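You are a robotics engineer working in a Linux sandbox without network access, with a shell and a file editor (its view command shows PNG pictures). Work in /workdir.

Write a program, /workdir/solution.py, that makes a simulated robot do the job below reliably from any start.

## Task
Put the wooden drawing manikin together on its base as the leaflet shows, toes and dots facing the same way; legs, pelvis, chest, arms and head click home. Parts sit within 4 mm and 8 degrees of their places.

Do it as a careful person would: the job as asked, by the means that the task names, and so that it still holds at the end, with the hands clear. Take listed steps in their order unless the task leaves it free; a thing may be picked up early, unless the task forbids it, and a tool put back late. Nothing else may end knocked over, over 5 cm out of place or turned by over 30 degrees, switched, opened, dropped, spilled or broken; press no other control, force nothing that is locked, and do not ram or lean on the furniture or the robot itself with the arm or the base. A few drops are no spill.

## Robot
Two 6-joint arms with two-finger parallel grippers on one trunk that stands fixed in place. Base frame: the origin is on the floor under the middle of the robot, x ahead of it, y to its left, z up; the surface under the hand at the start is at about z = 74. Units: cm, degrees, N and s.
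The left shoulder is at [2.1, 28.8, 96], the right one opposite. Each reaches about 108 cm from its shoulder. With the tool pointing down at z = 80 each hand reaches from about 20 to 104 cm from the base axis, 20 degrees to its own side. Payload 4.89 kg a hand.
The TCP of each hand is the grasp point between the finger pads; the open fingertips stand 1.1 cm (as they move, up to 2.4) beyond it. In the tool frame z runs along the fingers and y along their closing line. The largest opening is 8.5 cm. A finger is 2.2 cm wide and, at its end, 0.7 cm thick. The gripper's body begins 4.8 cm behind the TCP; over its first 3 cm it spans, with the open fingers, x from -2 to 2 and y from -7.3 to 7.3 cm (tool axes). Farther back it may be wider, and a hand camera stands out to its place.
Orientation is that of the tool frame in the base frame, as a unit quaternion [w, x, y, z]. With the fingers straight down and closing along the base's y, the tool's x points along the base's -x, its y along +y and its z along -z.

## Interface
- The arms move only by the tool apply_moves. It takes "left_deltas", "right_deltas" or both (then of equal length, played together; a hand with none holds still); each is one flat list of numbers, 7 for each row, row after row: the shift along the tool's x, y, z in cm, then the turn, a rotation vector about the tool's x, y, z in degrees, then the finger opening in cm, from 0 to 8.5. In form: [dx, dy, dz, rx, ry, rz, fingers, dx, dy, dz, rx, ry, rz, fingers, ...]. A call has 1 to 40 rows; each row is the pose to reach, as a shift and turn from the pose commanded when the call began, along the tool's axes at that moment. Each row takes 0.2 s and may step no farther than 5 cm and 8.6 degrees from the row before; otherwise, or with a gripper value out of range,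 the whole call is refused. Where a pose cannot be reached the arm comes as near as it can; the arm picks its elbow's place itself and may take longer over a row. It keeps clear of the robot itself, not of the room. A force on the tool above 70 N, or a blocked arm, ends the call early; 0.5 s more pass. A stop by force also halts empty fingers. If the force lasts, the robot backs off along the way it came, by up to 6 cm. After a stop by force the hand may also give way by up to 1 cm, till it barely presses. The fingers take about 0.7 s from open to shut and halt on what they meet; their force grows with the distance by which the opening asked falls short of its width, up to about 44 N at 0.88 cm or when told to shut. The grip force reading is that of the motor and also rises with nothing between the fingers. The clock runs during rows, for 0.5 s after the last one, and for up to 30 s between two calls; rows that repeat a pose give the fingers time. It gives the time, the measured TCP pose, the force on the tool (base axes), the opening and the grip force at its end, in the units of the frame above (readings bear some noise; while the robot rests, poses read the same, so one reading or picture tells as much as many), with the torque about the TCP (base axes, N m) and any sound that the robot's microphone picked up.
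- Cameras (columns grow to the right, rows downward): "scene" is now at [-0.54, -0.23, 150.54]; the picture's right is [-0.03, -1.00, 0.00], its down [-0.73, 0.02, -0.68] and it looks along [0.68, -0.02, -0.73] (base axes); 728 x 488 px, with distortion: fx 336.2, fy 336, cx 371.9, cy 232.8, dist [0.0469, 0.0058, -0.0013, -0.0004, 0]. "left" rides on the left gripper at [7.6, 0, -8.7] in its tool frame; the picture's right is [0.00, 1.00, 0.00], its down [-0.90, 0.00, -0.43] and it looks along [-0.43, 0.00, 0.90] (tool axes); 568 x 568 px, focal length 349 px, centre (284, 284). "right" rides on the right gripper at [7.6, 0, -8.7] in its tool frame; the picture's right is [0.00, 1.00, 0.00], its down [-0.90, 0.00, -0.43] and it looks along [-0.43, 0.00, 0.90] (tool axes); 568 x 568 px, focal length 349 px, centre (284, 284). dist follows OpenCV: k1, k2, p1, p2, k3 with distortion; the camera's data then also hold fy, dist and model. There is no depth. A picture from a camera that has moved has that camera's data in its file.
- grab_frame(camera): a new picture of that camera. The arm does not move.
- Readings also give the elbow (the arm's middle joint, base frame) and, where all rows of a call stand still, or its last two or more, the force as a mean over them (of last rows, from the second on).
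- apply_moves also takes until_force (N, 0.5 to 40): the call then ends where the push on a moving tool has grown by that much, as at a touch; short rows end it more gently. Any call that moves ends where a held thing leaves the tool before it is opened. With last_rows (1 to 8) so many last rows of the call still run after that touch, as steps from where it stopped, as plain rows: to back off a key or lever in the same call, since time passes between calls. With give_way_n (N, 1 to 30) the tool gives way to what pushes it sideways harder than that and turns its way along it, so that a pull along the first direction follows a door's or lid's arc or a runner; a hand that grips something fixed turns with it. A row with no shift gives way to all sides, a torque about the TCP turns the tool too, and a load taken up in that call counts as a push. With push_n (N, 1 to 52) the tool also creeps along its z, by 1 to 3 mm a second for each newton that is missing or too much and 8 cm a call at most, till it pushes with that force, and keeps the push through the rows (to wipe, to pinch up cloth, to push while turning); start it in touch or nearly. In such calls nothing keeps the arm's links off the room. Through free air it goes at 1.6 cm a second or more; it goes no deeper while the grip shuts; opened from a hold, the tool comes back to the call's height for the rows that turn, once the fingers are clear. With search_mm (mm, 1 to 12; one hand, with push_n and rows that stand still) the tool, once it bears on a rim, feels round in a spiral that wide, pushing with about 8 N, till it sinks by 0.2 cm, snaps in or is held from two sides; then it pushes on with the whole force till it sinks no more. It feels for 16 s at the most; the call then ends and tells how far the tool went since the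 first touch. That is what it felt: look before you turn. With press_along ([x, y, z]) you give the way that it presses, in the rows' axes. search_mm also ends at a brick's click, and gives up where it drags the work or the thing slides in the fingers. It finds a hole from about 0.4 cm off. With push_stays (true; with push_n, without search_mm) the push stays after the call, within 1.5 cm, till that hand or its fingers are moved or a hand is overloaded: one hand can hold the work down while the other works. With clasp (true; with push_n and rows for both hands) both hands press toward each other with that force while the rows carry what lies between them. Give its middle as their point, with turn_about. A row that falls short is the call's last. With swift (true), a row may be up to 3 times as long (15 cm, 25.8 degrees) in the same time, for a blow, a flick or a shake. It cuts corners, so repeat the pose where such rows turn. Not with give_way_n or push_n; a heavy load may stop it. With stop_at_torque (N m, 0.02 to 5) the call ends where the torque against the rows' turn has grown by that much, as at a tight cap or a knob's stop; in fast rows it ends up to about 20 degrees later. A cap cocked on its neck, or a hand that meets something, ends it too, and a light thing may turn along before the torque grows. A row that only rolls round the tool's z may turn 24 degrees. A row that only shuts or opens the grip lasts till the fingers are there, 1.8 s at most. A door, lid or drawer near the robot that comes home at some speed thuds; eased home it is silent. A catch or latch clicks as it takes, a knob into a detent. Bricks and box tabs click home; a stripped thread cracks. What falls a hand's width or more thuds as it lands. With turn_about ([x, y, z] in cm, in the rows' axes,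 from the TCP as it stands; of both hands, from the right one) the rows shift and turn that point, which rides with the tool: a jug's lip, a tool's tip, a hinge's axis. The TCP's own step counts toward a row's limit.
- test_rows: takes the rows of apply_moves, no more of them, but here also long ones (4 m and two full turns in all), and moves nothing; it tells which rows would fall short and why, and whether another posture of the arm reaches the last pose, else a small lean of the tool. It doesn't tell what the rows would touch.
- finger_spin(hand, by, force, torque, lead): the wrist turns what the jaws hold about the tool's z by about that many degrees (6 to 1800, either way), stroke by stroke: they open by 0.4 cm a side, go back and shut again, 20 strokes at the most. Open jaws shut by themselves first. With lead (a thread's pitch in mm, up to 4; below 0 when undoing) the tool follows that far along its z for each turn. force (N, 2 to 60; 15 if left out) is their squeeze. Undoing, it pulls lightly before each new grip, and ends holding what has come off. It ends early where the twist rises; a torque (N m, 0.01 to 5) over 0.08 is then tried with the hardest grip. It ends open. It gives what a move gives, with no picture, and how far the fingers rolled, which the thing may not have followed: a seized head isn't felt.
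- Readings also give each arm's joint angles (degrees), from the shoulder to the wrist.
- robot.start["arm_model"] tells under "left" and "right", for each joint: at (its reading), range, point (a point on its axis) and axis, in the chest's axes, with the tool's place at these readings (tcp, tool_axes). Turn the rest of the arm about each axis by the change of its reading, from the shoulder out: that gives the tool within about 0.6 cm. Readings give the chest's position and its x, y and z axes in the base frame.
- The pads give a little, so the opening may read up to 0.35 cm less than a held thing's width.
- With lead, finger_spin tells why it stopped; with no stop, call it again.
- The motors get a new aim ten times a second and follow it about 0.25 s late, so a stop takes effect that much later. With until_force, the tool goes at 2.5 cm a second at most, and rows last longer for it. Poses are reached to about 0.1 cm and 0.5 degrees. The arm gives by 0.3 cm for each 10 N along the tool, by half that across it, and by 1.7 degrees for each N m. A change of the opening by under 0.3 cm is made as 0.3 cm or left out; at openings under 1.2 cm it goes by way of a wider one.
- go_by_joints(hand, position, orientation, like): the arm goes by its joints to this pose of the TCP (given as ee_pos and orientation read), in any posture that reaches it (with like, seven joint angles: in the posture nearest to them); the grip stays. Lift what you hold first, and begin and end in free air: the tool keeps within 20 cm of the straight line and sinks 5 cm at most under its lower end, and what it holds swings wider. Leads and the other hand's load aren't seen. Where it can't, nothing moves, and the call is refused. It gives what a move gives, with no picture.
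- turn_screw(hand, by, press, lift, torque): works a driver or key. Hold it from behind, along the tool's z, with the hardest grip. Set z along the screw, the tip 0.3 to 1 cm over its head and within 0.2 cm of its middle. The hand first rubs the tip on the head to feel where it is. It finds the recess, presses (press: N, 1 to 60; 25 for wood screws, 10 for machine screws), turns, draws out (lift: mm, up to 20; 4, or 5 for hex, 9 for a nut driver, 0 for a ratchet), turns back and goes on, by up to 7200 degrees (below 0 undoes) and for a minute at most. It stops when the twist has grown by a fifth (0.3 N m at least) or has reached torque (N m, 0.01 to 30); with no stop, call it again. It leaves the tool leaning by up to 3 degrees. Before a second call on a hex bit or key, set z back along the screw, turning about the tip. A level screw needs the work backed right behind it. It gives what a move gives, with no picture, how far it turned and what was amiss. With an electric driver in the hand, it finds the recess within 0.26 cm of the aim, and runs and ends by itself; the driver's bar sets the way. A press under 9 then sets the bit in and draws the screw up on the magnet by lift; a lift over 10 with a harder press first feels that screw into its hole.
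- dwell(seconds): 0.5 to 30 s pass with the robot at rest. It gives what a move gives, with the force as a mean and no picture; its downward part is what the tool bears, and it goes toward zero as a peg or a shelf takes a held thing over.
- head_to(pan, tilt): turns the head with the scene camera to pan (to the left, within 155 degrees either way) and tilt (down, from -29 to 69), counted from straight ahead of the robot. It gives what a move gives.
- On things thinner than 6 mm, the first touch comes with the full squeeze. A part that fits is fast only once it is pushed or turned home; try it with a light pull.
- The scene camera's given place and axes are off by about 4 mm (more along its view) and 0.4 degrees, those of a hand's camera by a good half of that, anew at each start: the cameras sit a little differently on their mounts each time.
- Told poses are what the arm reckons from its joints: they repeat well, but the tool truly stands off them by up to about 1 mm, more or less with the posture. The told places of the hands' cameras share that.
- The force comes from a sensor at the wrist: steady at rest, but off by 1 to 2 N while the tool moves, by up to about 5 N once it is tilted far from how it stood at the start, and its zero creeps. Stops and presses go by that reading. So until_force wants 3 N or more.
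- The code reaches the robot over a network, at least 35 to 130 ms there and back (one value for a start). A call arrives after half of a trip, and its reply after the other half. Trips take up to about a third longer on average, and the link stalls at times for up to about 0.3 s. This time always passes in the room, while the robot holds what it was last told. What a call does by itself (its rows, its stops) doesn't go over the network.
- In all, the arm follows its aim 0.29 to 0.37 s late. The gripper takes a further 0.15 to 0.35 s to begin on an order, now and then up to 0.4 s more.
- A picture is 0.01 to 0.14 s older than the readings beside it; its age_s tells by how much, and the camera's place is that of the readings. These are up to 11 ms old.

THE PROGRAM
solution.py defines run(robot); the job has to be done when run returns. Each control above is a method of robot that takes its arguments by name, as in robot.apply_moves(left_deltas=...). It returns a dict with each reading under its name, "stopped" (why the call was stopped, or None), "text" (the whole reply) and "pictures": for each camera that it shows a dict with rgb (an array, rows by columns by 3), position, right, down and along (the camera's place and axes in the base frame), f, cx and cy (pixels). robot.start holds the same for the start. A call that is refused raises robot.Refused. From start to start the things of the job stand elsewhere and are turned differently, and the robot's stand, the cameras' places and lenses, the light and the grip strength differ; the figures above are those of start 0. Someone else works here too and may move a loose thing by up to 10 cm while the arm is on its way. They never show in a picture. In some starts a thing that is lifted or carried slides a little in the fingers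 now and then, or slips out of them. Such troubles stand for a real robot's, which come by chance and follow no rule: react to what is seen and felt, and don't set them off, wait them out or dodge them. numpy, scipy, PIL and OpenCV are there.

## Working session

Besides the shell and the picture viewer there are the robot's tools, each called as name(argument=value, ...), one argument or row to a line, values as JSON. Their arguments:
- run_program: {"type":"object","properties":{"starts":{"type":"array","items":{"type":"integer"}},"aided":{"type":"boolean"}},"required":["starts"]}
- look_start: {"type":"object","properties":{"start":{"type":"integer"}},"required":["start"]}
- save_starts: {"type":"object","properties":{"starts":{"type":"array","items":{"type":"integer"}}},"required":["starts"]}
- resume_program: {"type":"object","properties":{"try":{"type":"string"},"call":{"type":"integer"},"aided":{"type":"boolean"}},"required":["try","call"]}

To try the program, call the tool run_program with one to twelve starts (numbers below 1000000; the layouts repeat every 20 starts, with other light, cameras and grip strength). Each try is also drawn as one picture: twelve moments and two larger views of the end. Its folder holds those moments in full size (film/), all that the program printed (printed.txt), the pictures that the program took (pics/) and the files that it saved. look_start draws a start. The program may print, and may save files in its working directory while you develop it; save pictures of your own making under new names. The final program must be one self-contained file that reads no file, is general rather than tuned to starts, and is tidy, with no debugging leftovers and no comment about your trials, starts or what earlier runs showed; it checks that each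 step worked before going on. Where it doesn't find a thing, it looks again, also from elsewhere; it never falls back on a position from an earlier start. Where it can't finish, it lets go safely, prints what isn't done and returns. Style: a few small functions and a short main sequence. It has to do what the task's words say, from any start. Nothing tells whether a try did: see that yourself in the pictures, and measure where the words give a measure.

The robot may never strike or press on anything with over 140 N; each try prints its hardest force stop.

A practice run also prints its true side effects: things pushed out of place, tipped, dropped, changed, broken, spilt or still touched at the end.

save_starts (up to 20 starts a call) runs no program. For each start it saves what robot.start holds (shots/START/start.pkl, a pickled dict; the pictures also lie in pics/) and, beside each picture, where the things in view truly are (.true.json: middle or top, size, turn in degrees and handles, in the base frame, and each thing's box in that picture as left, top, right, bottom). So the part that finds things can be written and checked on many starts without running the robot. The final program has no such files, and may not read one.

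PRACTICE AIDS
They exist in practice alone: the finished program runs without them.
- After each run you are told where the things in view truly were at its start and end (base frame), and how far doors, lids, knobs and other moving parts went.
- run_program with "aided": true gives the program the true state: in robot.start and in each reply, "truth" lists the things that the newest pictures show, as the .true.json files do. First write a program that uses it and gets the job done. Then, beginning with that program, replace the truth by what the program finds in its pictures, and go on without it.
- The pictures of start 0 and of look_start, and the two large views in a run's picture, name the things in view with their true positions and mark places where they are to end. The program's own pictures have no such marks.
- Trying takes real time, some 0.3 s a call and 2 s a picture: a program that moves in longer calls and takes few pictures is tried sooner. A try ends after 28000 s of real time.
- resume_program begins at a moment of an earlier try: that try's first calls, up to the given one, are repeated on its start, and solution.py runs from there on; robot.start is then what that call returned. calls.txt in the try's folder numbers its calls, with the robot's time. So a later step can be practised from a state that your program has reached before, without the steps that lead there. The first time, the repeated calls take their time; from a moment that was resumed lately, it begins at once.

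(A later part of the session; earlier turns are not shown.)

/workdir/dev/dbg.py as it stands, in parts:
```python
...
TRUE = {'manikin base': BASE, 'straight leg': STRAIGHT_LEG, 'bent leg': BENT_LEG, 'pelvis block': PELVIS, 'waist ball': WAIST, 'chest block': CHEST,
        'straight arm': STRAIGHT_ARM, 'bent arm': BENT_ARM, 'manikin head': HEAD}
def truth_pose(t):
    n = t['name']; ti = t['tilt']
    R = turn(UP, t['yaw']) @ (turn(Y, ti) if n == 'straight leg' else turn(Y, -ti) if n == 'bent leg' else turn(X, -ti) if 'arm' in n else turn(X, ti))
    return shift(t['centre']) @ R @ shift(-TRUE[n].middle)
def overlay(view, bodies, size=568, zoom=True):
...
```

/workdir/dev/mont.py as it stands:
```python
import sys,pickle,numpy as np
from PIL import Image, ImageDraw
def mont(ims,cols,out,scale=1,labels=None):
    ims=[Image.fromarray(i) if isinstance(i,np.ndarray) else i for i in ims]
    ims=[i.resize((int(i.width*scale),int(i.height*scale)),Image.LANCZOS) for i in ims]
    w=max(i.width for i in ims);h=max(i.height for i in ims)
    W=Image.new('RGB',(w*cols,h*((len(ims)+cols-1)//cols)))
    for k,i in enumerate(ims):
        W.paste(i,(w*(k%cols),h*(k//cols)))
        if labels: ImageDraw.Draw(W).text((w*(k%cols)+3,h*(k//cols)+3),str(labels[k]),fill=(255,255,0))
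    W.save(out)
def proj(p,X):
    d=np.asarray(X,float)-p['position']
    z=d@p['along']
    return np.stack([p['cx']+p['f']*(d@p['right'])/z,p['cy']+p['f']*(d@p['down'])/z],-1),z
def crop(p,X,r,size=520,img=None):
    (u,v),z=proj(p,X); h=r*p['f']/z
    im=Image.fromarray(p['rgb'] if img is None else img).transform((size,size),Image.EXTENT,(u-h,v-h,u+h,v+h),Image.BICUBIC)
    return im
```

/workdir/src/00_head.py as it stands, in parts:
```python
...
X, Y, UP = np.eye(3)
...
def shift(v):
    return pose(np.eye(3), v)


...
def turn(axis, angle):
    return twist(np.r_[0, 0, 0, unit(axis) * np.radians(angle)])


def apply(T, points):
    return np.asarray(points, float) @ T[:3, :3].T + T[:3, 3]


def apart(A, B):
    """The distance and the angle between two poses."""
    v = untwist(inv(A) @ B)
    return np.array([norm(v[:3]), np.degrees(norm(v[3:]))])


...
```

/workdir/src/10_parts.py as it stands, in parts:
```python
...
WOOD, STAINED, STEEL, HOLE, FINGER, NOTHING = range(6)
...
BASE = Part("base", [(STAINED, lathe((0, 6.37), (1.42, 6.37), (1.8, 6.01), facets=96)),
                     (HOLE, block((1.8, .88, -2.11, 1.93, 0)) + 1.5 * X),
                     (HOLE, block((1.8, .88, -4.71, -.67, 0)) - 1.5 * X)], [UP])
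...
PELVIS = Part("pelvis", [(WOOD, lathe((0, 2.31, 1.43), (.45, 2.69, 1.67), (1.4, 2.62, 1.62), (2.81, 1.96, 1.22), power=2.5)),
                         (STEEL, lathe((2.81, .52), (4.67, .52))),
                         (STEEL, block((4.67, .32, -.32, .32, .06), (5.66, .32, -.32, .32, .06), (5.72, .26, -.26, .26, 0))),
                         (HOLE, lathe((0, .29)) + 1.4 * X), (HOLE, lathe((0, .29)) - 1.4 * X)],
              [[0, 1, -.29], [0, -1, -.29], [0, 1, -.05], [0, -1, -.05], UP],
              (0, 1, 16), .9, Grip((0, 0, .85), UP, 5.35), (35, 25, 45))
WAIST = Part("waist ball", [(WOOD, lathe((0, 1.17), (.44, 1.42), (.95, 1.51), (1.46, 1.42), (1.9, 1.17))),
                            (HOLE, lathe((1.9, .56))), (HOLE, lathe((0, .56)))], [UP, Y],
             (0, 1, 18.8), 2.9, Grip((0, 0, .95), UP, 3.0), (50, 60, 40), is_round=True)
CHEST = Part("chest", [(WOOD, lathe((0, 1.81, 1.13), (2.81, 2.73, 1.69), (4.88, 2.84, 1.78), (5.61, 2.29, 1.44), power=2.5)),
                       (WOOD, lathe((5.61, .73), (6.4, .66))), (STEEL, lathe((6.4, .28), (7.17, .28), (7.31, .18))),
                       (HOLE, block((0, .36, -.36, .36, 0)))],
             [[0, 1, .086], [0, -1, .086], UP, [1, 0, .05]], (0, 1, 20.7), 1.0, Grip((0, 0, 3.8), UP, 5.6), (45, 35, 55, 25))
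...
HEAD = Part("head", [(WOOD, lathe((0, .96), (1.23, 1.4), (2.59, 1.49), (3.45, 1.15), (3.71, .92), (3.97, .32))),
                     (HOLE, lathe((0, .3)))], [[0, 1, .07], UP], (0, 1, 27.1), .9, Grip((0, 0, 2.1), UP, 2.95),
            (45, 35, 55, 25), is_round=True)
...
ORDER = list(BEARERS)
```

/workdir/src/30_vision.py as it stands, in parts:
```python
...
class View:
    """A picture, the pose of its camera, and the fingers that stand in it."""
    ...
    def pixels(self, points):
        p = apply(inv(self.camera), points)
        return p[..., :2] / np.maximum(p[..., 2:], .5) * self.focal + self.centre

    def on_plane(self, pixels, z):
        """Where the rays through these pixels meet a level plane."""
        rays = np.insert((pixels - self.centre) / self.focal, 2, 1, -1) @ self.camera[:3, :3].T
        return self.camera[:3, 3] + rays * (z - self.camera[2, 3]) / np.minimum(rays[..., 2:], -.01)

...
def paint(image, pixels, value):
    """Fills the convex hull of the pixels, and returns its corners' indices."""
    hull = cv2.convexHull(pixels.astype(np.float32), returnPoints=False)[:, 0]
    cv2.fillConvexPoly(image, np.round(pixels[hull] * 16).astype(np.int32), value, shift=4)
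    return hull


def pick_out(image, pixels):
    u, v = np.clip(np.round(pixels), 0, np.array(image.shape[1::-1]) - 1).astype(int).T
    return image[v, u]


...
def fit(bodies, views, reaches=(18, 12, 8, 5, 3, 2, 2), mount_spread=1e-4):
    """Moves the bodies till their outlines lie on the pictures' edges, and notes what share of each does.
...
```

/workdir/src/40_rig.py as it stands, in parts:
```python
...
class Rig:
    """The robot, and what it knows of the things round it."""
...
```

run_program(
  starts=[20,21,22,23,24,45,26,27,28,29,41,48],
  aided=true,
)

```text
start 20: the program ran to its end; ended at 21 s after 11 calls; force stops 0; side effects: none; picture: runs/011_start20/film.png
truly, at the start (base frame, cm): manikin base middle [63.1, -8.2, 74.9], turned -161.0 degrees; waist ball middle [90.1, 18.0, 74.9], turned -12.0 degrees; straight leg middle [59.8, -27.9, 75.1], turned -92.0 degrees; bent leg middle [63.8, 14.6, 75.1], turned -106.0 degrees; pelvis block middle [76.9, -19.1, 75.1], turned -11.0 degrees; chest block middle [85.5, 3.0, 75.7], turned -131.0 degrees; straight arm middle [78.1, 15.9, 74.7], turned -107.0 degrees; bent arm middle [69.8, -34.8, 74.6], turned -110.0 degrees; manikin head middle [84.0, -32.1, 75.4], turned -139.0 degrees
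truly, at the end (base frame, cm): manikin base middle [63.1, -8.2, 74.9], turned -161.0 degrees; waist ball middle [90.1, 18.0, 74.9], turned -12.0 degrees; straight leg middle [59.8, -27.9, 75.1], turned -92.0 degrees; bent leg middle [63.8, 14.6, 75.1], turned -106.0 degrees; pelvis block middle [76.9, -19.1, 75.1], turned -11.0 degrees; chest block middle [85.5, 3.0, 75.7], turned -131.0 degrees; straight arm middle [78.1, 15.9, 74.7], turned -107.0 degrees; bent arm middle [69.8, -34.8, 74.6], turned -110.0 degrees; manikin head middle [84.0, -32.1, 75.4], turned -139.0 degrees; crayon box middle [68.0, 58.5, 74.8], turned 7.0 degrees; red mailer right inner wall middle [68.7, 67.6, 74.1], turned to 0.0 degrees (shut 90.0, open 0.0); red mailer right front ear middle [61.0, 74.3, 74.1], turned to -0.0 degrees (shut 90.0, open 0.0); leaflet middle [106.9, 12.9, 87.3], turned -87.0 degrees; red mailer right wall top middle [68.7, 70.5, 74.1], turned to -0.0 degrees (shut 90.0, open 0.0); nib box middle [79.0, 58.0, 74.8], turned -100.0 degrees; red mailer right outer wall middle [68.7, 73.5, 74.1], turned to -0.0 degrees (shut 90.0, open 0.0)
truly, parts that move: red mailer right inner wall turns from 90 (shut) to 0 (open) degrees: 0 at the start, 0 to 0 on the way, 0 at the end; red mailer right front ear turns from 90 (shut) to 0 (open) degrees: -0 at the start, -0 to -0 on the way, -0 at the end; red mailer right wall top turns from 90 (shut) to 0 (open) degrees: -0 at the start, -0 to -0 on the way, -0 at the end; red mailer right outer wall turns from 90 (shut) to 0 (open) degrees: -0 at the start, -0 to -0 on the way, -0 at the end

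start 21: the program ran to its end; ended at 20 s after 11 calls; force stops 0; side effects: none; picture: runs/011_start21/film.png
truly, at the start (base frame, cm): manikin base middle [97.2, -5.0, 74.9], turned 74.0 degrees; waist ball middle [69.2, 9.6, 74.9], turned -158.0 degrees; straight leg middle [73.2, -24.6, 75.1], turned -72.0 degrees; bent leg middle [72.2, 28.0, 75.1], turned -99.0 degrees; pelvis block middle [79.3, -8.2, 75.1], turned 60.0 degrees; chest block middle [86.1, 15.2, 75.7], turned -37.0 degrees; straight arm middle [88.7, 36.0, 74.7], turned -83.0 degrees; bent arm middle [85.2, -21.2, 74.6], turned -81.0 degrees; manikin head middle [70.5, -6.7, 75.4], turned -15.0 degrees
truly, at the end (base frame, cm): manikin base middle [97.2, -5.0, 74.9], turned 74.0 degrees; waist ball middle [69.2, 9.6, 74.9], turned -158.0 degrees; straight leg middle [73.2, -24.6, 75.1], turned -72.0 degrees; bent leg middle [72.2, 28.0, 75.1], turned -99.0 degrees; pelvis block middle [79.3, -8.2, 75.1], turned 60.0 degrees; chest block middle [86.1, 15.2, 75.7], turned -37.0 degrees; straight arm middle [88.7, 36.0, 74.7], turned -83.0 degrees; bent arm middle [85.2, -21.2, 74.6], turned -81.0 degrees; manikin head middle [70.5, -6.7, 75.4], turned -15.0 degrees

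start 22: the program ran to its end; ended at 20 s after 11 calls; force stops 0; side effects: none; picture: runs/011_start22/film.png
truly, at the start (base frame, cm): manikin base middle [71.7, 4.3, 74.9], turned -72.0 degrees; waist ball middle [87.7, 10.3, 74.9], turned 54.0 degrees; straight leg middle [68.7, -20.2, 75.1], turned -110.0 degrees; bent leg middle [67.3, 25.0, 75.1], turned -99.0 degrees; pelvis block middle [92.6, -15.4, 75.1], turned -180.0 degrees; chest block middle [86.6, -1.9, 75.7], turned 178.0 degrees; straight arm middle [84.8, 29.8, 74.7], turned -105.0 degrees; bent arm middle [82.9, -27.7, 74.6], turned -51.0 degrees; manikin head middle [82.8, -11.7, 75.4], turned 113.0 degrees
truly, at the end (base frame, cm): manikin base middle [71.7, 4.3, 74.9], turned -72.0 degrees; waist ball middle [87.7, 10.3, 74.9], turned 54.0 degrees; straight leg middle [68.7, -20.2, 75.1], turned -110.0 degrees; bent leg middle [67.3, 25.0, 75.1], turned -99.0 degrees; pelvis block middle [92.6, -15.4, 75.1], turned -180.0 degrees; chest block middle [86.6, -1.9, 75.7], turned 178.0 degrees; straight arm middle [84.8, 29.8, 74.7], turned -105.0 degrees; bent arm middle [82.9, -27.7, 74.6], turned -51.0 degrees; manikin head middle [82.8, -11.7, 75.4], turned 113.0 degrees; crayon box middle [73.0, 68.5, 74.8], turned 7.0 degrees; leaflet middle [108.8, 17.1, 87.3], turned -71.0 degrees

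start 23: the program ran to its end; ended at 21 s after 11 calls; force stops 0; side effects: none; picture: runs/011_start23/film.png
truly, at the start (base frame, cm): manikin base middle [67.6, 7.5, 74.9], turned -77.0 degrees; waist ball middle [76.6, 38.2, 74.9], turned 11.0 degrees; straight leg middle [65.0, -14.7, 75.1], turned -92.0 degrees; bent leg middle [64.4, 29.9, 75.1], turned -101.0 degrees; pelvis block middle [90.3, -0.1, 75.1], turned 153.0 degrees; chest block middle [90.9, 18.6, 75.7], turned 177.0 degrees; straight arm middle [84.0, 32.6, 74.7], turned -92.0 degrees; bent arm middle [76.0, -22.0, 74.6], turned -105.0 degrees; manikin head middle [88.7, 6.3, 75.4], turned -84.0 degrees
truly, at the end (base frame, cm): manikin base middle [67.6, 7.5, 74.9], turned -77.0 degrees; waist ball middle [76.6, 38.2, 74.9], turned 11.0 degrees; straight leg middle [65.0, -14.7, 75.1], turned -92.0 degrees; bent leg middle [64.4, 29.9, 75.1], turned -101.0 degrees; pelvis block middle [90.3, -0.1, 75.1], turned 153.0 degrees; chest block middle [90.9, 18.6, 75.7], turned 177.0 degrees; straight arm middle [84.0, 32.6, 74.7], turned -92.0 degrees; bent arm middle [76.0, -22.0, 74.6], turned -105.0 degrees; manikin head middle [88.7, 6.3, 75.4], turned -84.0 degrees; crayon box middle [68.0, 73.5, 74.8], turned 7.0 degrees

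start 24: the program ran to its end; ended at 21 s after 11 calls; force stops 0; side effects: none; picture: runs/011_start24/film.png
truly, at the start (base frame, cm): manikin base middle [76.8, 5.1, 74.9], turned -163.0 degrees; waist ball middle [63.9, 39.8, 74.9], turned -110.0 degrees; straight leg middle [65.2, -23.6, 75.1], turned -90.0 degrees; bent leg middle [66.6, 26.1, 75.1], turned -97.0 degrees; pelvis block middle [94.5, -10.4, 75.1], turned -101.0 degrees; chest block middle [90.8, 15.2, 75.7], turned -148.0 degrees; straight arm middle [88.5, 35.4, 74.7], turned -59.0 degrees; bent arm middle [77.8, -24.1, 74.6], turned -48.0 degrees; manikin head middle [76.0, -36.3, 75.4], turned 87.0 degrees
truly, at the end (base frame, cm): manikin base middle [76.8, 5.1, 74.9], turned -163.0 degrees; waist ball middle [63.9, 39.8, 74.9], turned -110.0 degrees; straight leg middle [65.2, -23.6, 75.1], turned -90.0 degrees; bent leg middle [66.6, 26.1, 75.1], turned -97.0 degrees; pelvis block middle [94.5, -10.4, 75.1], turned -101.0 degrees; chest block middle [90.8, 15.2, 75.7], turned -148.0 degrees; straight arm middle [88.5, 35.4, 74.7], turned -59.0 degrees; bent arm middle [77.8, -24.1, 74.6], turned -48.0 degrees; manikin head middle [76.0, -36.3, 75.4], turned 87.0 degrees; crayon box middle [73.0, 68.5, 74.8], turned 7.0 degrees

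start 45: the program ran to its end; ended at 20 s after 11 calls; force stops 0; side effects: none; picture: runs/011_start45/film.png
truly, at the start (base frame, cm): manikin base middle [70.4, -1.5, 74.9], turned 162.0 degrees; waist ball middle [89.0, -18.6, 74.9], turned -89.0 degrees; straight leg middle [59.4, -24.5, 75.1], turned -89.0 degrees; bent leg middle [66.2, 24.2, 75.1], turned -88.0 degrees; pelvis block middle [79.3, -16.0, 75.1], turned 147.0 degrees; chest block middle [87.4, 16.6, 75.7], turned 127.0 degrees; straight arm middle [85.6, 25.8, 74.7], turned -88.0 degrees; bent arm middle [67.3, -22.2, 74.6], turned -88.0 degrees; manikin head middle [86.3, -3.2, 75.4], turned -158.0 degrees; crayon box middle [68.0, 63.5, 74.8], turned 7.0 degrees
truly, at the end (base frame, cm): manikin base middle [70.4, -1.5, 74.9], turned 162.0 degrees; waist ball middle [89.0, -18.6, 74.9], turned -89.0 degrees; straight leg middle [59.4, -24.5, 75.1], turned -89.0 degrees; bent leg middle [66.2, 24.2, 75.1], turned -88.0 degrees; pelvis block middle [79.3, -16.0, 75.1], turned 147.0 degrees; chest block middle [87.4, 16.6, 75.7], turned 127.0 degrees; straight arm middle [85.6, 25.8, 74.7], turned -88.0 degrees; bent arm middle [67.3, -22.2, 74.6], turned -88.0 degrees; manikin head middle [86.3, -3.2, 75.4], turned -158.0 degrees; crayon box middle [68.0, 63.5, 74.8], turned 7.0 degrees; leaflet middle [105.2, 10.4, 87.3], turned -89.0 degrees; red mailer right inner wall middle [68.7, 72.6, 74.1], turned to 0.0 degrees (shut 90.0, open 0.0); nib box middle [79.0, 63.0, 74.8], turned -100.0 degrees; red mailer right front ear middle [61.1, 79.3, 74.1], turned to -0.0 degrees (shut 90.0, open 0.0); red mailer right wall top middle [68.7, 75.5, 74.1], turned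 to -0.0 degrees (shut 90.0, open 0.0)
truly, parts that move: red mailer right inner wall turns from 90 (shut) to 0 (open) degrees: 0 at the start, 0 to 0 on the way, 0 at the end; red mailer right front ear turns from 90 (shut) to 0 (open) degrees: -0 at the start, -0 to -0 on the way, -0 at the end; red mailer right wall top turns from 90 (shut) to 0 (open) degrees: -0 at the start, -0 to -0 on the way, -0 at the end

start 26: the program ran to its end; ended at 20 s after 11 calls; force stops 0; side effects: none; picture: runs/011_start26/film.png
truly, at the start (base frame, cm): manikin base middle [77.1, 9.3, 74.9], turned 178.0 degrees; waist ball middle [75.6, 22.3, 74.9], turned -8.0 degrees; straight leg middle [61.9, -23.4, 75.1], turned -94.0 degrees; bent leg middle [64.8, 22.3, 75.1], turned -84.0 degrees; pelvis block middle [76.3, -6.6, 75.1], turned 82.0 degrees; chest block middle [63.6, 41.2, 75.7], turned 138.0 degrees; straight arm middle [77.8, 37.9, 74.7], turned -114.0 degrees; bent arm middle [83.7, -23.6, 74.6], turned -91.0 degrees; manikin head middle [64.0, 0.6, 75.4], turned -50.0 degrees
truly, at the end (base frame, cm): manikin base middle [77.1, 9.3, 74.9], turned 178.0 degrees; waist ball middle [75.6, 22.3, 74.9], turned -8.0 degrees; straight leg middle [61.9, -23.4, 75.1], turned -94.0 degrees; bent leg middle [64.8, 22.3, 75.1], turned -84.0 degrees; pelvis block middle [76.3, -6.6, 75.1], turned 82.0 degrees; chest block middle [63.6, 41.2, 75.7], turned 138.0 degrees; straight arm middle [77.8, 37.9, 74.7], turned -114.0 degrees; bent arm middle [83.7, -23.6, 74.6], turned -91.0 degrees; manikin head middle [64.0, 0.6, 75.4], turned -50.0 degrees; crayon box middle [68.0, 68.5, 74.8], turned 7.0 degrees; leaflet middle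 [105.5, 14.6, 87.3], turned -78.0 degrees

start 27: the program ran to its end; ended at 20 s after 11 calls; force stops 0; side effects: none; picture: runs/011_start27/film.png
truly, at the start (base frame, cm): manikin base middle [76.3, -3.6, 74.9], turned 13.0 degrees; waist ball middle [69.9, -18.4, 74.9], turned -5.0 degrees; straight leg middle [59.4, -27.2, 75.1], turned -92.0 degrees; bent leg middle [62.8, 15.9, 75.1], turned -95.0 degrees; pelvis block middle [62.4, -4.5, 75.1], turned -47.0 degrees; chest block middle [90.5, -3.8, 75.7], turned 54.0 degrees; straight arm middle [81.7, 21.6, 74.7], turned -93.0 degrees; bent arm middle [68.5, -32.6, 74.6], turned -70.0 degrees; manikin head middle [86.2, -15.2, 75.4], turned 121.0 degrees
truly, at the end (base frame, cm): manikin base middle [76.3, -3.6, 74.9], turned 13.0 degrees; waist ball middle [69.9, -18.4, 74.9], turned -5.0 degrees; straight leg middle [59.4, -27.2, 75.1], turned -92.0 degrees; bent leg middle [62.8, 15.9, 75.1], turned -95.0 degrees; pelvis block middle [62.4, -4.5, 75.1], turned -47.0 degrees; chest block middle [90.5, -3.8, 75.7], turned 54.0 degrees; straight arm middle [81.7, 21.6, 74.7], turned -93.0 degrees; bent arm middle [68.5, -32.6, 74.6], turned -70.0 degrees; manikin head middle [86.2, -15.2, 75.4], turned 121.0 degrees; crayon box middle [68.0, 63.5, 74.8], turned 7.0 degrees; red mailer right inner wall middle [68.7, 72.6, 74.1], turned to 0.0 degrees (shut 90.0, open 0.0); nib box middle [79.0, 63.0, 74.8], turned -100.0 degrees
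truly, parts that move: red mailer right inner wall turns from 90 (shut) to 0 (open) degrees: 0 at the start, 0 to 0 on the way, 0 at the end

start 28: the program ran to its end; ended at 20 s after 11 calls; force stops 0; side effects: none; picture: runs/011_start28/film.png
truly, at the start (base frame, cm): manikin base middle [81.2, -16.7, 74.9], turned -134.0 degrees; waist ball middle [62.3, -0.9, 74.9], turned 112.0 degrees; straight leg middle [68.1, -40.1, 75.1], turned -53.0 degrees; bent leg middle [69.0, 15.3, 75.1], turned -97.0 degrees; pelvis block middle [98.8, -7.9, 75.1], turned 42.0 degrees; chest block middle [82.5, 8.6, 75.7], turned -63.0 degrees; straight arm middle [87.5, 19.0, 74.7], turned -73.0 degrees; bent arm middle [89.7, -42.0, 74.6], turned -104.0 degrees; manikin head middle [65.8, -23.1, 75.4], turned 127.0 degrees
truly, at the end (base frame, cm): manikin base middle [81.2, -16.7, 74.9], turned -134.0 degrees; waist ball middle [62.3, -0.9, 74.9], turned 112.0 degrees; straight leg middle [68.1, -40.1, 75.1], turned -53.0 degrees; bent leg middle [69.0, 15.3, 75.1], turned -97.0 degrees; pelvis block middle [98.8, -7.9, 75.1], turned 42.0 degrees; chest block middle [82.5, 8.6, 75.7], turned -63.0 degrees; straight arm middle [87.5, 19.0, 74.7], turned -73.0 degrees; bent arm middle [89.7, -42.0, 74.6], turned -104.0 degrees; manikin head middle [65.8, -23.1, 75.4], turned 127.0 degrees; crayon box middle [73.0, 53.5, 74.8], turned 7.0 degrees; red mailer right front ear middle [66.1, 69.3, 74.1], turned to -0.0 degrees (shut 90.0, open 0.0); red mailer right inner wall middle [73.7, 62.6, 74.1], turned to 0.0 degrees (shut 90.0, open 0.0); red mailer right wall top middle [73.7, 65.5, 74.1], turned to -0.0 degrees (shut 90.0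, open 0.0); leaflet middle [115.8, -1.9, 87.3], turned -94.0 degrees; red mailer right outer wall middle [73.7, 68.5, 74.1], turned to -0.0 degrees (shut 90.0, open 0.0)
truly, parts that move: red mailer right front ear turns from 90 (shut) to 0 (open) degrees: -0 at the start, -0 to -0 on the way, -0 at the end; red mailer right inner wall turns from 90 (shut) to 0 (open) degrees: 0 at the start, 0 to 0 on the way, 0 at the end; red mailer right wall top turns from 90 (shut) to 0 (open) degrees: -0 at the start, -0 to -0 on the way, -0 at the end; red mailer right outer wall turns from 90 (shut) to 0 (open) degrees: -0 at the start, -0 to -0 on the way, -0 at the end

start 29: the program ran to its end; ended at 21 s after 11 calls; force stops 0; side effects: none; picture: runs/011_start29/film.png
truly, at the start (base frame, cm): manikin base middle [69.3, 8.7, 74.9], turned 79.0 degrees; waist ball middle [62.9, -4.4, 74.9], turned 153.0 degrees; straight leg middle [64.9, -18.7, 75.1], turned -101.0 degrees; bent leg middle [62.0, 27.4, 75.1], turned -99.0 degrees; pelvis block middle [89.5, -19.0, 75.1], turned 52.0 degrees; chest block middle [74.0, 50.1, 75.7], turned -50.0 degrees; straight arm middle [75.7, 27.8, 74.7], turned -91.0 degrees; bent arm middle [78.2, -22.1, 74.6], turned -94.0 degrees; manikin head middle [82.3, 14.7, 75.4], turned 81.0 degrees; leaflet middle [103.4, 24.3, 87.3], turned -108.0 degrees
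truly, at the end (base frame, cm): manikin base middle [69.3, 8.7, 74.9], turned 79.0 degrees; waist ball middle [62.9, -4.4, 74.9], turned 153.0 degrees; straight leg middle [64.9, -18.7, 75.1], turned -101.0 degrees; bent leg middle [62.0, 27.4, 75.1], turned -99.0 degrees; pelvis block middle [89.5, -19.0, 75.1], turned 52.0 degrees; chest block middle [74.0, 50.1, 75.7], turned -50.0 degrees; straight arm middle [75.7, 27.8, 74.7], turned -91.0 degrees; bent arm middle [78.2, -22.1, 74.6], turned -94.0 degrees; manikin head middle [82.3, 14.7, 75.4], turned 81.0 degrees; crayon box middle [68.0, 73.5, 74.8], turned 7.0 degrees

start 41: the program ran to its end; ended at 20 s after 11 calls; force stops 0; side effects: none; picture: runs/011_start41/film.png
truly, at the start (base frame, cm): manikin base middle [97.2, -5.0, 74.9], turned 74.0 degrees; waist ball middle [69.2, 9.6, 74.9], turned -158.0 degrees; straight leg middle [73.2, -24.6, 75.1], turned -72.0 degrees; bent leg middle [72.2, 28.0, 75.1], turned -99.0 degrees; pelvis block middle [79.3, -8.2, 75.1], turned 60.0 degrees; chest block middle [86.1, 15.2, 75.7], turned -37.0 degrees; straight arm middle [88.7, 36.0, 74.7], turned -83.0 degrees; bent arm middle [85.2, -21.2, 74.6], turned -81.0 degrees; manikin head middle [70.5, -6.7, 75.4], turned -15.0 degrees
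truly, at the end (base frame, cm): manikin base middle [97.2, -5.0, 74.9], turned 74.0 degrees; waist ball middle [69.2, 9.6, 74.9], turned -158.0 degrees; straight leg middle [73.2, -24.6, 75.1], turned -72.0 degrees; bent leg middle [72.2, 28.0, 75.1], turned -99.0 degrees; pelvis block middle [79.3, -8.2, 75.1], turned 60.0 degrees; chest block middle [86.1, 15.2, 75.7], turned -37.0 degrees; straight arm middle [88.7, 36.0, 74.7], turned -83.0 degrees; bent arm middle [85.2, -21.2, 74.6], turned -81.0 degrees; manikin head middle [70.5, -6.7, 75.4], turned -15.0 degrees

start 48: the program ran to its end; ended at 21 s after 11 calls; force stops 0; side effects: none; picture: runs/011_start48/film.png
truly, at the start (base frame, cm): manikin base middle [81.2, -16.7, 74.9], turned -134.0 degrees; waist ball middle [62.3, -0.9, 74.9], turned 112.0 degrees; straight leg middle [68.1, -40.1, 75.1], turned -53.0 degrees; bent leg middle [69.0, 15.3, 75.1], turned -97.0 degrees; pelvis block middle [98.8, -7.9, 75.1], turned 42.0 degrees; chest block middle [82.5, 8.6, 75.7], turned -63.0 degrees; straight arm middle [87.5, 19.0, 74.7], turned -73.0 degrees; bent arm middle [89.7, -42.0, 74.6], turned -104.0 degrees; manikin head middle [65.8, -23.1, 75.4], turned 127.0 degrees
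truly, at the end (base frame, cm): manikin base middle [81.2, -16.7, 74.9], turned -134.0 degrees; waist ball middle [62.3, -0.9, 74.9], turned 112.0 degrees; straight leg middle [68.1, -40.1, 75.1], turned -53.0 degrees; bent leg middle [69.0, 15.3, 75.1], turned -97.0 degrees; pelvis block middle [98.8, -7.9, 75.1], turned 42.0 degrees; chest block middle [82.5, 8.6, 75.7], turned -63.0 degrees; straight arm middle [87.5, 19.0, 74.7], turned -73.0 degrees; bent arm middle [89.7, -42.0, 74.6], turned -104.0 degrees; manikin head middle [65.8, -23.1, 75.4], turned 127.0 degrees; crayon box middle [73.0, 53.5, 74.8], turned 7.0 degrees; red mailer right front ear middle [66.1, 69.3, 74.1], turned to -0.0 degrees (shut 90.0, open 0.0); red mailer right inner wall middle [73.7, 62.6, 74.1], turned to 0.0 degrees (shut 90.0, open 0.0); red mailer right wall top middle [73.7, 65.5, 74.1], turned to -0.0 degrees (shut 90.0, open 0.0); leaflet middle [115.8, -1.9, 87.3], turned -94.0 degrees; red mailer right outer wall middle [73.7, 68.5, 74.1], turned to -0.0 degrees (shut 90.0, open 0.0); nib box middle [84.0, 53.0, 74.8], turned -100.0 degrees
truly, parts that move: red mailer right front ear turns from 90 (shut) to 0 (open) degrees: -0 at the start, -0 to -0 on the way, -0 at the end; red mailer right inner wall turns from 90 (shut) to 0 (open) degrees: 0 at the start, 0 to 0 on the way, 0 at the end; red mailer right wall top turns from 90 (shut) to 0 (open) degrees: -0 at the start, -0 to -0 on the way, -0 at the end; red mailer right outer wall turns from 90 (shut) to 0 (open) degrees: -0 at the start, -0 to -0 on the way, -0 at the end
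```

```bash
cd /workdir
cat > dev/common.py <<'E'
import glob,sys,json
sys.path.insert(0,'/workdir/dev')
for f in sorted(glob.glob('/workdir/src/*.py'))+['/workdir/dev/dbg.py']: exec(compile(open(f).read(),f,'exec'))
from mont import mont
def load(i):
    d={}
    for f in glob.glob(f'/workdir/shots/{i%20}/pics/*.true.json'):
        j=json.load(open(f))
        for t in (j if isinstance(j,list) else j.get('things',[])): d[t['name']]=t
    return {TRUE[n]:truth_pose(t) for n,t in d.items() if n in TRUE}
def mkview(d):
    v=View.__new__(View); v.__dict__.update(d); v.rgb=v.rgb.astype(np.float32); return v
def mkrig(i=5):
    class R: start=pickle.load(open(f'/workdir/shots/{i%20}/start.pkl','rb'))
    return Rig(R)
SURVEYS={int(f.split('start')[1].split('/')[0]):f for f in sorted(glob.glob('/workdir/runs/011_*/survey.pkl'))}
E
cat > dev/t7.py <<'E'
exec(open('/workdir/dev/common.py').read())
ims=[];lab=[]
for k,(s,f) in enumerate(SURVEYS.items()):
    V=[mkview(d) for d in pickle.load(open(f,'rb'))]
    for j in ((0,3) if k%2==0 else (1,2)): ims.append(V[j].rgb.astype(np.uint8)[::-1,::-1]); lab.append(f'{s}/{j}')
mont(ims,6,'/workdir/pics/m.png',.52,lab)
E
python3 dev/t7.py
```

```text
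(no output)
```

View /workdir/pics/m.png

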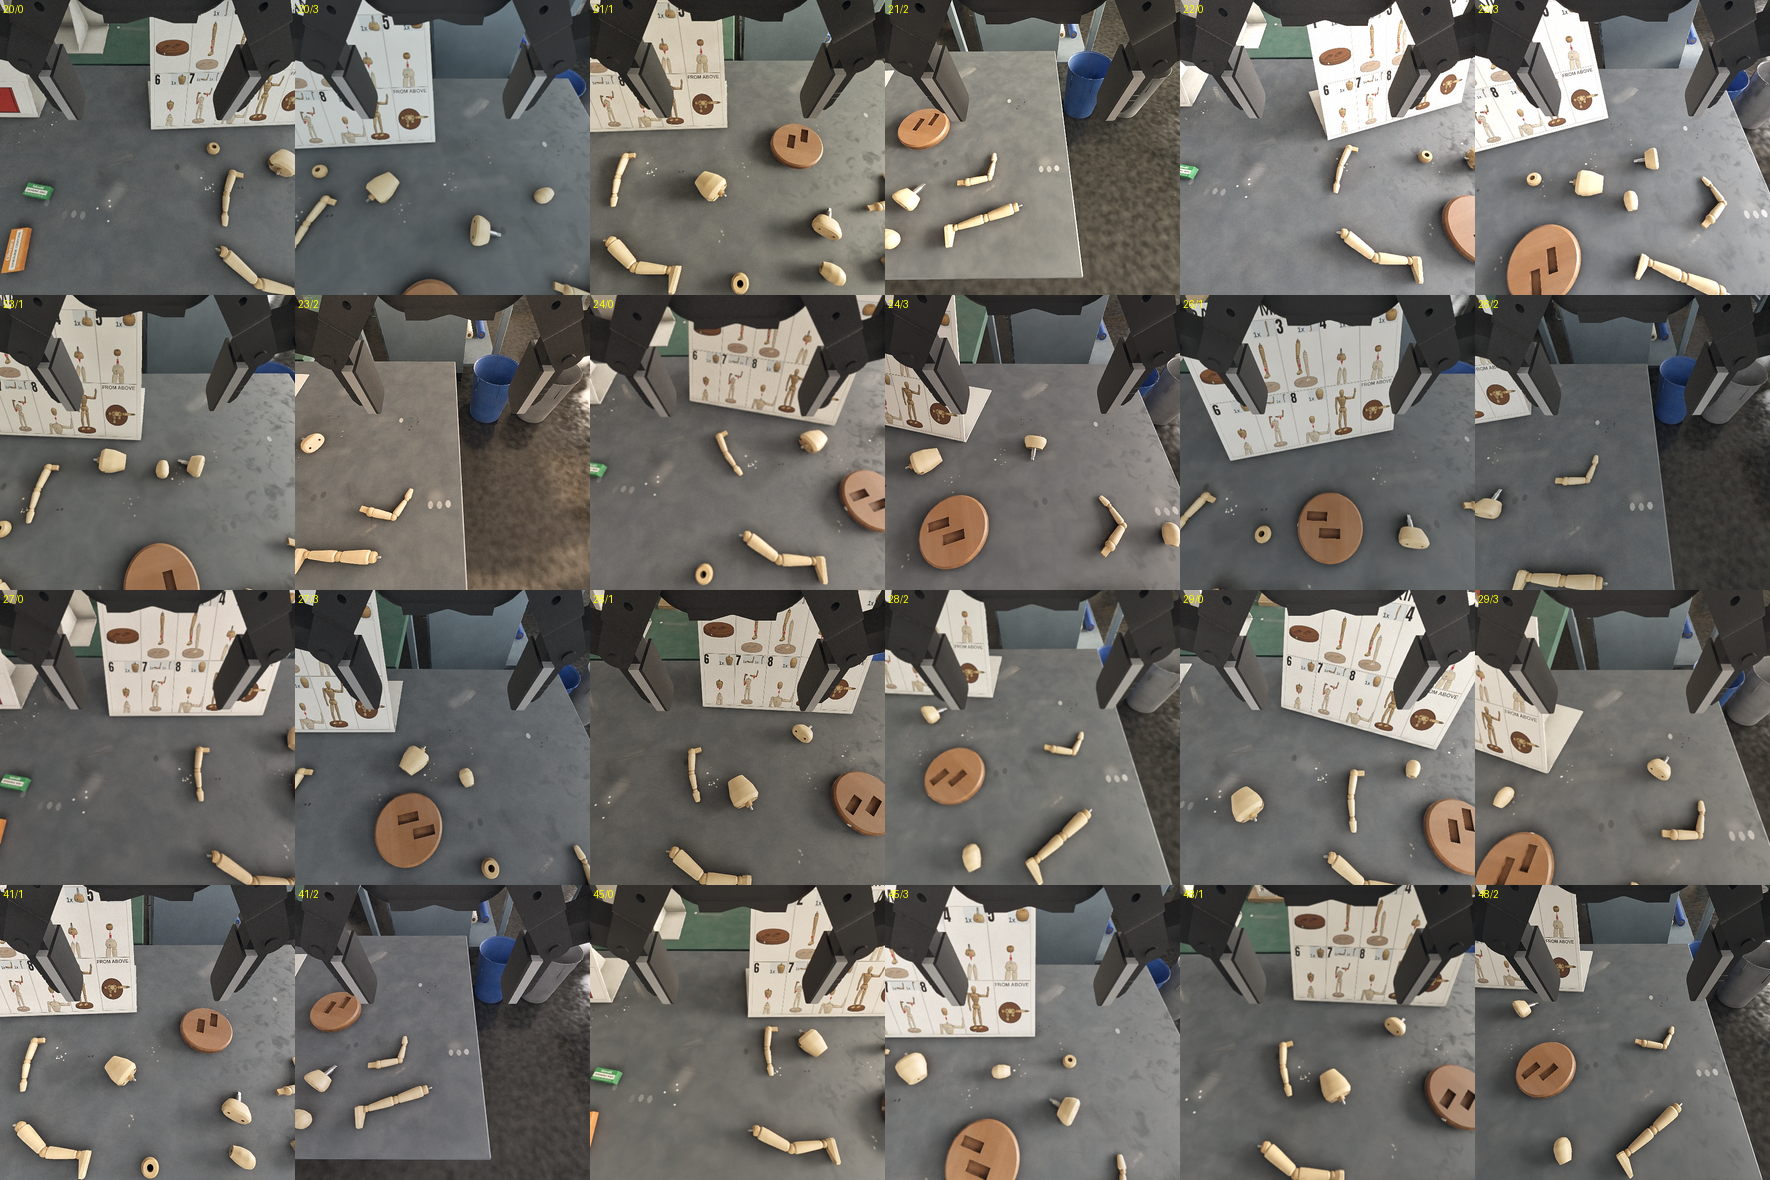

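```bash
cd /workdir; cat > src/50_find.py <<'E'


# ---------------------------------------------------------------- finding things

LYING = (1, 1, .15, 3, 3, 15)


def table_colour(view):
    return np.median(view.rgb[120:400:4, 140:430:4], (0, 1))


def wood_masks(view):
    """The pixels of pale wood and of stained wood."""
    rgb, table = cv2.GaussianBlur(view.rgb, (0, 0), .8), table_colour(view)
    tint = np.log((rgb + 10) / (table + 10))
    red, yellow = tint[..., 0] - tint[..., 1], tint[..., 1] - tint[..., 2]
    warm = (red + yellow > .2) & (tint[..., 0] > -.5)
    stained = cv2.medianBlur((warm & (red > .08 + .5 * yellow)).astype(np.uint8), 7) > 0
    return warm & ~stained, stained


def patches(mask):
    count, labels, stats, _ = cv2.connectedComponentsWithStats(cv2.morphologyEx(mask.astype(np.uint8), cv2.MORPH_OPEN, None))
    return [labels == k for k in range(1, count) if stats[k, cv2.CC_STAT_AREA] > 150]


def cover(view, pieces, at=np.eye(4), grow=0):
    """The pixels that these pieces cover, steel pins left out."""
    image = np.zeros(view.rgb.shape[:2], np.uint8)
    for stuff, points in pieces:
        if stuff != STEEL:
            paint(image, view.pixels(apply(at, points)), 1)
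    return cv2.dilate(image, None, iterations=grow) > 0


def guesses(view, patch, parts):
    """The parts and resting poses whose shapes are most like a patch of the picture."""
    centre = np.argwhere(patch).mean(0)[::-1]
    spot = view.on_plane(centre, TABLE + 1.2)
    scale = 5 * apply(inv(view.camera), spot)[2] / view.focal
    image = cv2.warpAffine(patch.astype(np.float32), np.c_[np.eye(2) * scale, 80 - centre * scale], (160, 160))
    ranked = []
    for part in parts:
        half = int(part.radius * 6.5) + 3
        for rest in part.rests:
            tries = []
            for yaw in range(0, 360, 12):
                at = shift(spot - 1.2 * UP) @ turn(UP, yaw) @ rest
                shape = np.zeros((2 * half, 2 * half), np.float32)
                for points in (points for stuff, points in part.pieces if stuff != STEEL):
                    paint(shape, (view.pixels(apply(at, points)) - centre) * scale + half, 1)
                if not .25 < shape.sum() / image.sum() < 1.6:
                    break
                _, shared, _, corner = cv2.minMaxLoc(cv2.matchTemplate(image, shape, cv2.TM_CCORR))
                moved = view.on_plane(centre + (np.array(corner) + half - 80) / scale, spot[2]) - spot
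                tries.append((shared / (shape.sum() + image.sum() - shared), part, shift(moved) @ at))
            ranked += [t for k, t in enumerate(tries) if part is BASE or t[0] >= max(tries[k - 1][0], tries[(k + 1) % len(tries)][0])]
    if parts == [BASE]:
        pockets = np.array([points.mean(0) + d * Y for stuff, points in BASE.pieces if stuff == HOLE for d in (-1.5, 0, 1.5)])
        ranked = [(-pick_out(view.rgb, view.pixels(apply(at, pockets))).sum(), part, at) for _, part, at in ranked]
    ranked.sort(key=lambda guess: -guess[0])
    return [guess[1:] for k, guess in enumerate(ranked) if sum(g[1] is guess[1] for g in ranked[:k]) < 5][:9]


def sightings(view, parts, known):
    """Which of these parts lie where in a picture, as (certainty, body); the known things are passed over."""
    taken = cover(view, view.fingers)
    for part, at in known.items():
        if part is not BASE:
            taken |= cover(view, part.pieces, at, 4)
    found = []
    for mask, group in zip(wood_masks(view), ([p for p in parts if p is not BASE], [p for p in parts if p is BASE])):
        todo = patches(mask & ~taken)
        while todo:
            patch, rated = todo.pop(), []
            rim = cv2.dilate(patch.astype(np.uint8), None, iterations=5) > patch
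            if BASE not in group and np.median(view.rgb[rim, 1]) > np.percentile(view.rgb[patch, 1], 80):
                continue
            for body in (Body(part, at, LYING) for part, at in guesses(view, patch, group)):
                fit([body], [view], (8, 5, 3, 2, 2))
                shape = cover(view, body.part.pieces, body.at)
                rated.append((body.match * ((shape & patch).sum() / (shape | patch).sum()) ** .5, body))
            certainty, body = max(rated, key=lambda pair: pair[0], default=(0, None))
            if certainty > .4:
                found.append((certainty, body))
                todo += patches(patch & ~cover(view, body.part.pieces, body.at, 2))
    return found
E
sed -i 's/^SIDE = /TABLE = 74.0\nSIDE = /' src/00_head.py
cat > dev/t8.py <<'E'
exec(open('/workdir/dev/common.py').read())
ims=[];lab=[]
for s,f in SURVEYS.items():
    if len(sys.argv)>1 and str(s) not in sys.argv[1:]: continue
    T=load(s); t=time.time(); good={p:[] for p in T}; bad=[]
    for j,d in enumerate(pickle.load(open(f,'rb'))):
        v=mkview(d)
        for c,b in sightings(v,[BASE]+ORDER,{}):
            p=b.part; e=norm(apply(b.at,p.middle)-apply(T[p],p.middle)); a=np.degrees(np.arccos(min(1,b.at[:3,2]@T[p][:3,2]))) if p in (HEAD,WAIST,PELVIS,CHEST) else apart(b.at,T[p])[1]
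            if e<1 and a<10: good[p].append(c)
            else: bad.append((j,p.name,round(c,2),round(e,1),round(a))); ims.append(overlay(v,[b],250)); lab.append(f'{s}/{j} {p.name} {c:.2f}')
    print(s,round(time.time()-t),' '.join(f'{p.name[:2]}{p.name.split()[-1][0]}:'+','.join(str(int(c*100)) for c in cs) for p,cs in good.items()),[tuple(map(str,b)) for b in bad])
if ims: mont(ims[:24],6,'/workdir/pics/m.png',1,lab)
E
python3 dev/t8.py
```

```text
20 10 bab: wab:94,95,94 stl: bel:95 pep:89,88 chc:86,93,96 sta:87,94,93 bea:91 heh: [('1', 'head', '0.62', '15.8', '154'), ('2', 'head', '0.95', '0.3', '14'), ('3', 'head', '0.65', '1.0', '87'), ('3', 'waist ball', '0.41', '53.1', '90')]
21 7 bab:95,74,86 wab:88,84 stl: bel: pep: chc:75,82,75 sta: bea: heh: [('0', 'waist ball', '0.45', '12.0', '90'), ('1', 'head', '0.46', '7.5', '152'), ('1', 'head', '0.45', '1.1', '86'), ('1', 'head', '0.9', '16.3', '86'), ('3', 'waist ball', '0.42', '15.8', '92')]
22 7 bab:97,89 wab:83,90,89 stl:85 bel: pep:68,64 chc: sta: bea: heh: [('0', 'waist ball', '0.41', '11.7', '0'), ('1', 'head', '0.55', '0.3', '14'), ('2', 'head', '0.43', '10.9', '168')]
23 8 bab: wab:93 stl:88 bel:45 pep:63,84 chc:83,93,91 sta:79,80 bea: heh: [('0', 'head', '0.72', '0.2', '14'), ('1', 'head', '0.7', '0.2', '15'), ('1', 'waist ball', '0.69', '0.7', '90')]
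24 8 bab:82,97,90 wab:81 stl:87 bel:51 pep:76,79,85 chc:81,91 sta:80,77 bea:77,77 heh: [('0', 'pelvis', '0.43', '26.4', '106'), ('2', 'head', '0.42', '0.9', '85'), ('3', 'head', '0.88', '0.5', '13')]
26 8 bab:96,98,99 wab:95,94 stl:93 bel:95 pep:77,84,91 chc:96 sta:92 bea:90,89 heh: [('1', 'bent arm', '0.59', '63.9', '175')]
27 7 bab:98,93 wab:89,89 stl: bel: pep: chc:91,94,90 sta:84,90 bea:95 heh: [('0', 'head', '0.55', '13.2', '142'), ('1', 'head', '0.92', '0.5', '15'), ('2', 'head', '0.96', '0.1', '15'), ('3', 'head', '0.92', '0.2', '15')]
28 10 bab:90,92,88 wab: stl:84 bel:92,92 pep:68 chc:81,93,90 sta:84,83,82 bea:77 heh: [('1', 'pelvis', '0.66', '2.3', '106'), ('2', 'head', '0.82', '0.3', '15'), ('3', 'pelvis', '0.51', '2.4', '107')]
29 8 bab:97,96 wab: stl:90 bel: pep:80,70 chc:94 sta:77 bea:81,85 heh: [('0', 'head', '0.74', '0.4', '14'), ('3', 'pelvis', '0.54', '2.5', '107'), ('3', 'head', '0.81', '0.6', '15')]
41 11 bab:97,95,88 wab:95,95 stl:94,92 bel:95,93 pep:74,78,83 chc:94,94,93 sta:86,84 bea:89,89 heh: [('1', 'head', '0.94', '0.2', '14'), ('1', 'head', '0.93', '16.2', '86'), ('2', 'head', '0.94', '0.2', '14'), ('3', 'head', '0.9', '0.2', '14')]
45 6 bab:97,92 wab:85,89,84 stl: bel:89 pep:78,75 chc:65,73 sta:63 bea:60 heh: [('1', 'waist ball', '0.43', '15.6', '0'), ('1', 'waist ball', '0.48', '52.2', '89'), ('3', 'head', '0.48', '0.7', '85')]
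48 11 bab:84,98,97 wab: stl:95 bel:88,92 pep:83,78 chc:81,90,94 sta:87,85,83 bea:89 heh: [('1', 'base', '0.4', '73.9', '156'), ('2', 'head', '0.86', '0.4', '14'), ('3', 'head', '0.6', '36.7', '12'), ('3', 'pelvis', '0.6', '38.7', '135')]
```

```bash
cd /workdir; cat > dev/t9.py <<'E'
exec(open('/workdir/dev/common.py').read())
ims=[];lab=[]
for s,j in ((21,1),(21,2),(22,3),(23,2),(45,3),(28,1),(41,2),(29,3)):
    v=mkview(pickle.load(open(SURVEYS[s],'rb'))[j]); a,b=wood_masks(v); im=(v.rgb*.6).astype(np.uint8); im[a]=(255,255,0); im[b]=(255,0,0); ims.append(im[:400]); lab.append(f'{s}/{j}')
mont(ims,4,'/workdir/pics/m2.png',.7,lab)
for s,f in SURVEYS.items():
  T=load(s)
  for j in (1,3):
    v=mkview(pickle.load(open(f,'rb'))[j]); tb=table_colour(v); o=[]
    for ps in ([BASE],ORDER):
        m=np.any([cover(v,p.pieces,T[p]) for p in ps],0)&~cover(v,v.fingers); m=cv2.erode(m.astype(np.uint8),None,iterations=3)>0
        if m.sum()<50: o.append(None); continue
        t=np.log((cv2.GaussianBlur(v.rgb,(0,0),.8)[m]+10)/(tb+10)); o.append(np.percentile(np.c_[t[:,0]-t[:,1],t[:,1]-t[:,2],t[:,1]],[10,90],axis=0).T.ravel().round(2))
    print(s,j,tb,*o)
E
python3 dev/t9.py
```

```text
20 1 [103. 106. 104.] [ 0.22  0.33  0.16  0.29 -0.38  0.21] [0.09 0.18 0.16 0.29 0.19 0.61]
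20 3 [ 91.  98. 100.] [0.3  0.33 0.29 0.32 0.05 0.13] [0.09 0.17 0.13 0.28 0.37 0.65]
21 1 [119. 117. 106.] [ 0.24  0.39  0.21  0.3  -0.73  0.19] [0.05 0.18 0.06 0.29 0.12 0.65]
21 3 [131. 127. 116.] [ 0.27  0.39  0.25  0.31 -0.5   0.09] [0.01 0.19 0.06 0.29 0.01 0.61]
22 1 [137. 136. 135.] [ 0.25  0.36  0.22  0.29 -0.62  0.13] [-0.01  0.19  0.08  0.29 -0.21  0.59]
22 3 [139. 140. 140.] [ 0.27  0.38  0.25  0.32 -0.57  0.08] [0.01 0.16 0.09 0.27 0.2  0.57]
23 1 [107. 107. 103.] [ 0.27  0.32  0.25  0.3  -0.01  0.1 ] [0.07 0.16 0.13 0.29 0.27 0.64]
23 3 [134. 126. 116.] [ 0.29  0.34  0.27  0.33 -0.06  0.04] [0.   0.17 0.13 0.29 0.23 0.6 ]
24 1 [118. 113. 106.] [ 0.26  0.32  0.22  0.27 -0.29  0.14] [0.06 0.14 0.12 0.25 0.32 0.66]
24 3 [114. 110. 107.] [ 0.29  0.35  0.27  0.33 -0.37  0.06] [0.07 0.18 0.15 0.29 0.05 0.6 ]
26 1 [93. 94. 92.] [ 0.27  0.34  0.24  0.3  -0.34  0.14] [0.08 0.15 0.14 0.27 0.35 0.62]
26 3 [89. 92. 92.] [ 0.3   0.36  0.27  0.34 -0.28  0.16] [0.09 0.16 0.15 0.27 0.38 0.63]
27 1 [86. 85. 83.] [ 0.29  0.35  0.23  0.3  -0.32  0.17] [0.11 0.19 0.18 0.28 0.24 0.68]
27 3 [89. 92. 93.] [ 0.31  0.37  0.27  0.35 -0.27  0.13] [0.09 0.18 0.15 0.29 0.29 0.72]
28 1 [92. 89. 84.] [ 0.19  0.36  0.17  0.29 -0.46  0.36] [0.08 0.16 0.18 0.29 0.4  0.67]
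28 3 [119. 118. 110.] [ 0.27  0.35  0.22  0.29 -0.34  0.16] [0.06 0.15 0.11 0.25 0.3  0.65]
29 1 [107. 107. 105.] [ 0.26  0.37  0.24  0.31 -0.61  0.04] [ 0.07  0.15  0.11  0.26 -0.03  0.55]
29 3 [114. 113. 108.] [ 0.27  0.38  0.25  0.34 -0.46  0.11] [ 0.07  0.18  0.11  0.27 -0.    0.63]
41 1 [110. 111. 110.] [ 0.27  0.38  0.22  0.31 -0.52  0.17] [0.09 0.18 0.15 0.28 0.33 0.69]
41 3 [107. 107. 107.] [ 0.29  0.37  0.25  0.31 -0.4   0.13] [0.09 0.16 0.13 0.26 0.36 0.64]
45 1 [131. 126. 117.] [ 0.23  0.33  0.22  0.28 -0.41  0.18] [0.05 0.16 0.12 0.28 0.13 0.57]
45 3 [123. 123. 121.] [ 0.27  0.36  0.27  0.33 -0.4   0.11] [0.05 0.16 0.08 0.28 0.2  0.62]
48 1 [96. 97. 94.] [ 0.19  0.36  0.13  0.24 -0.66  0.37] [0.11 0.2  0.19 0.3  0.29 0.77]
48 3 [95. 94. 88.] [ 0.27  0.34  0.19  0.26 -0.45  0.17] [0.09 0.18 0.14 0.26 0.14 0.68]
```

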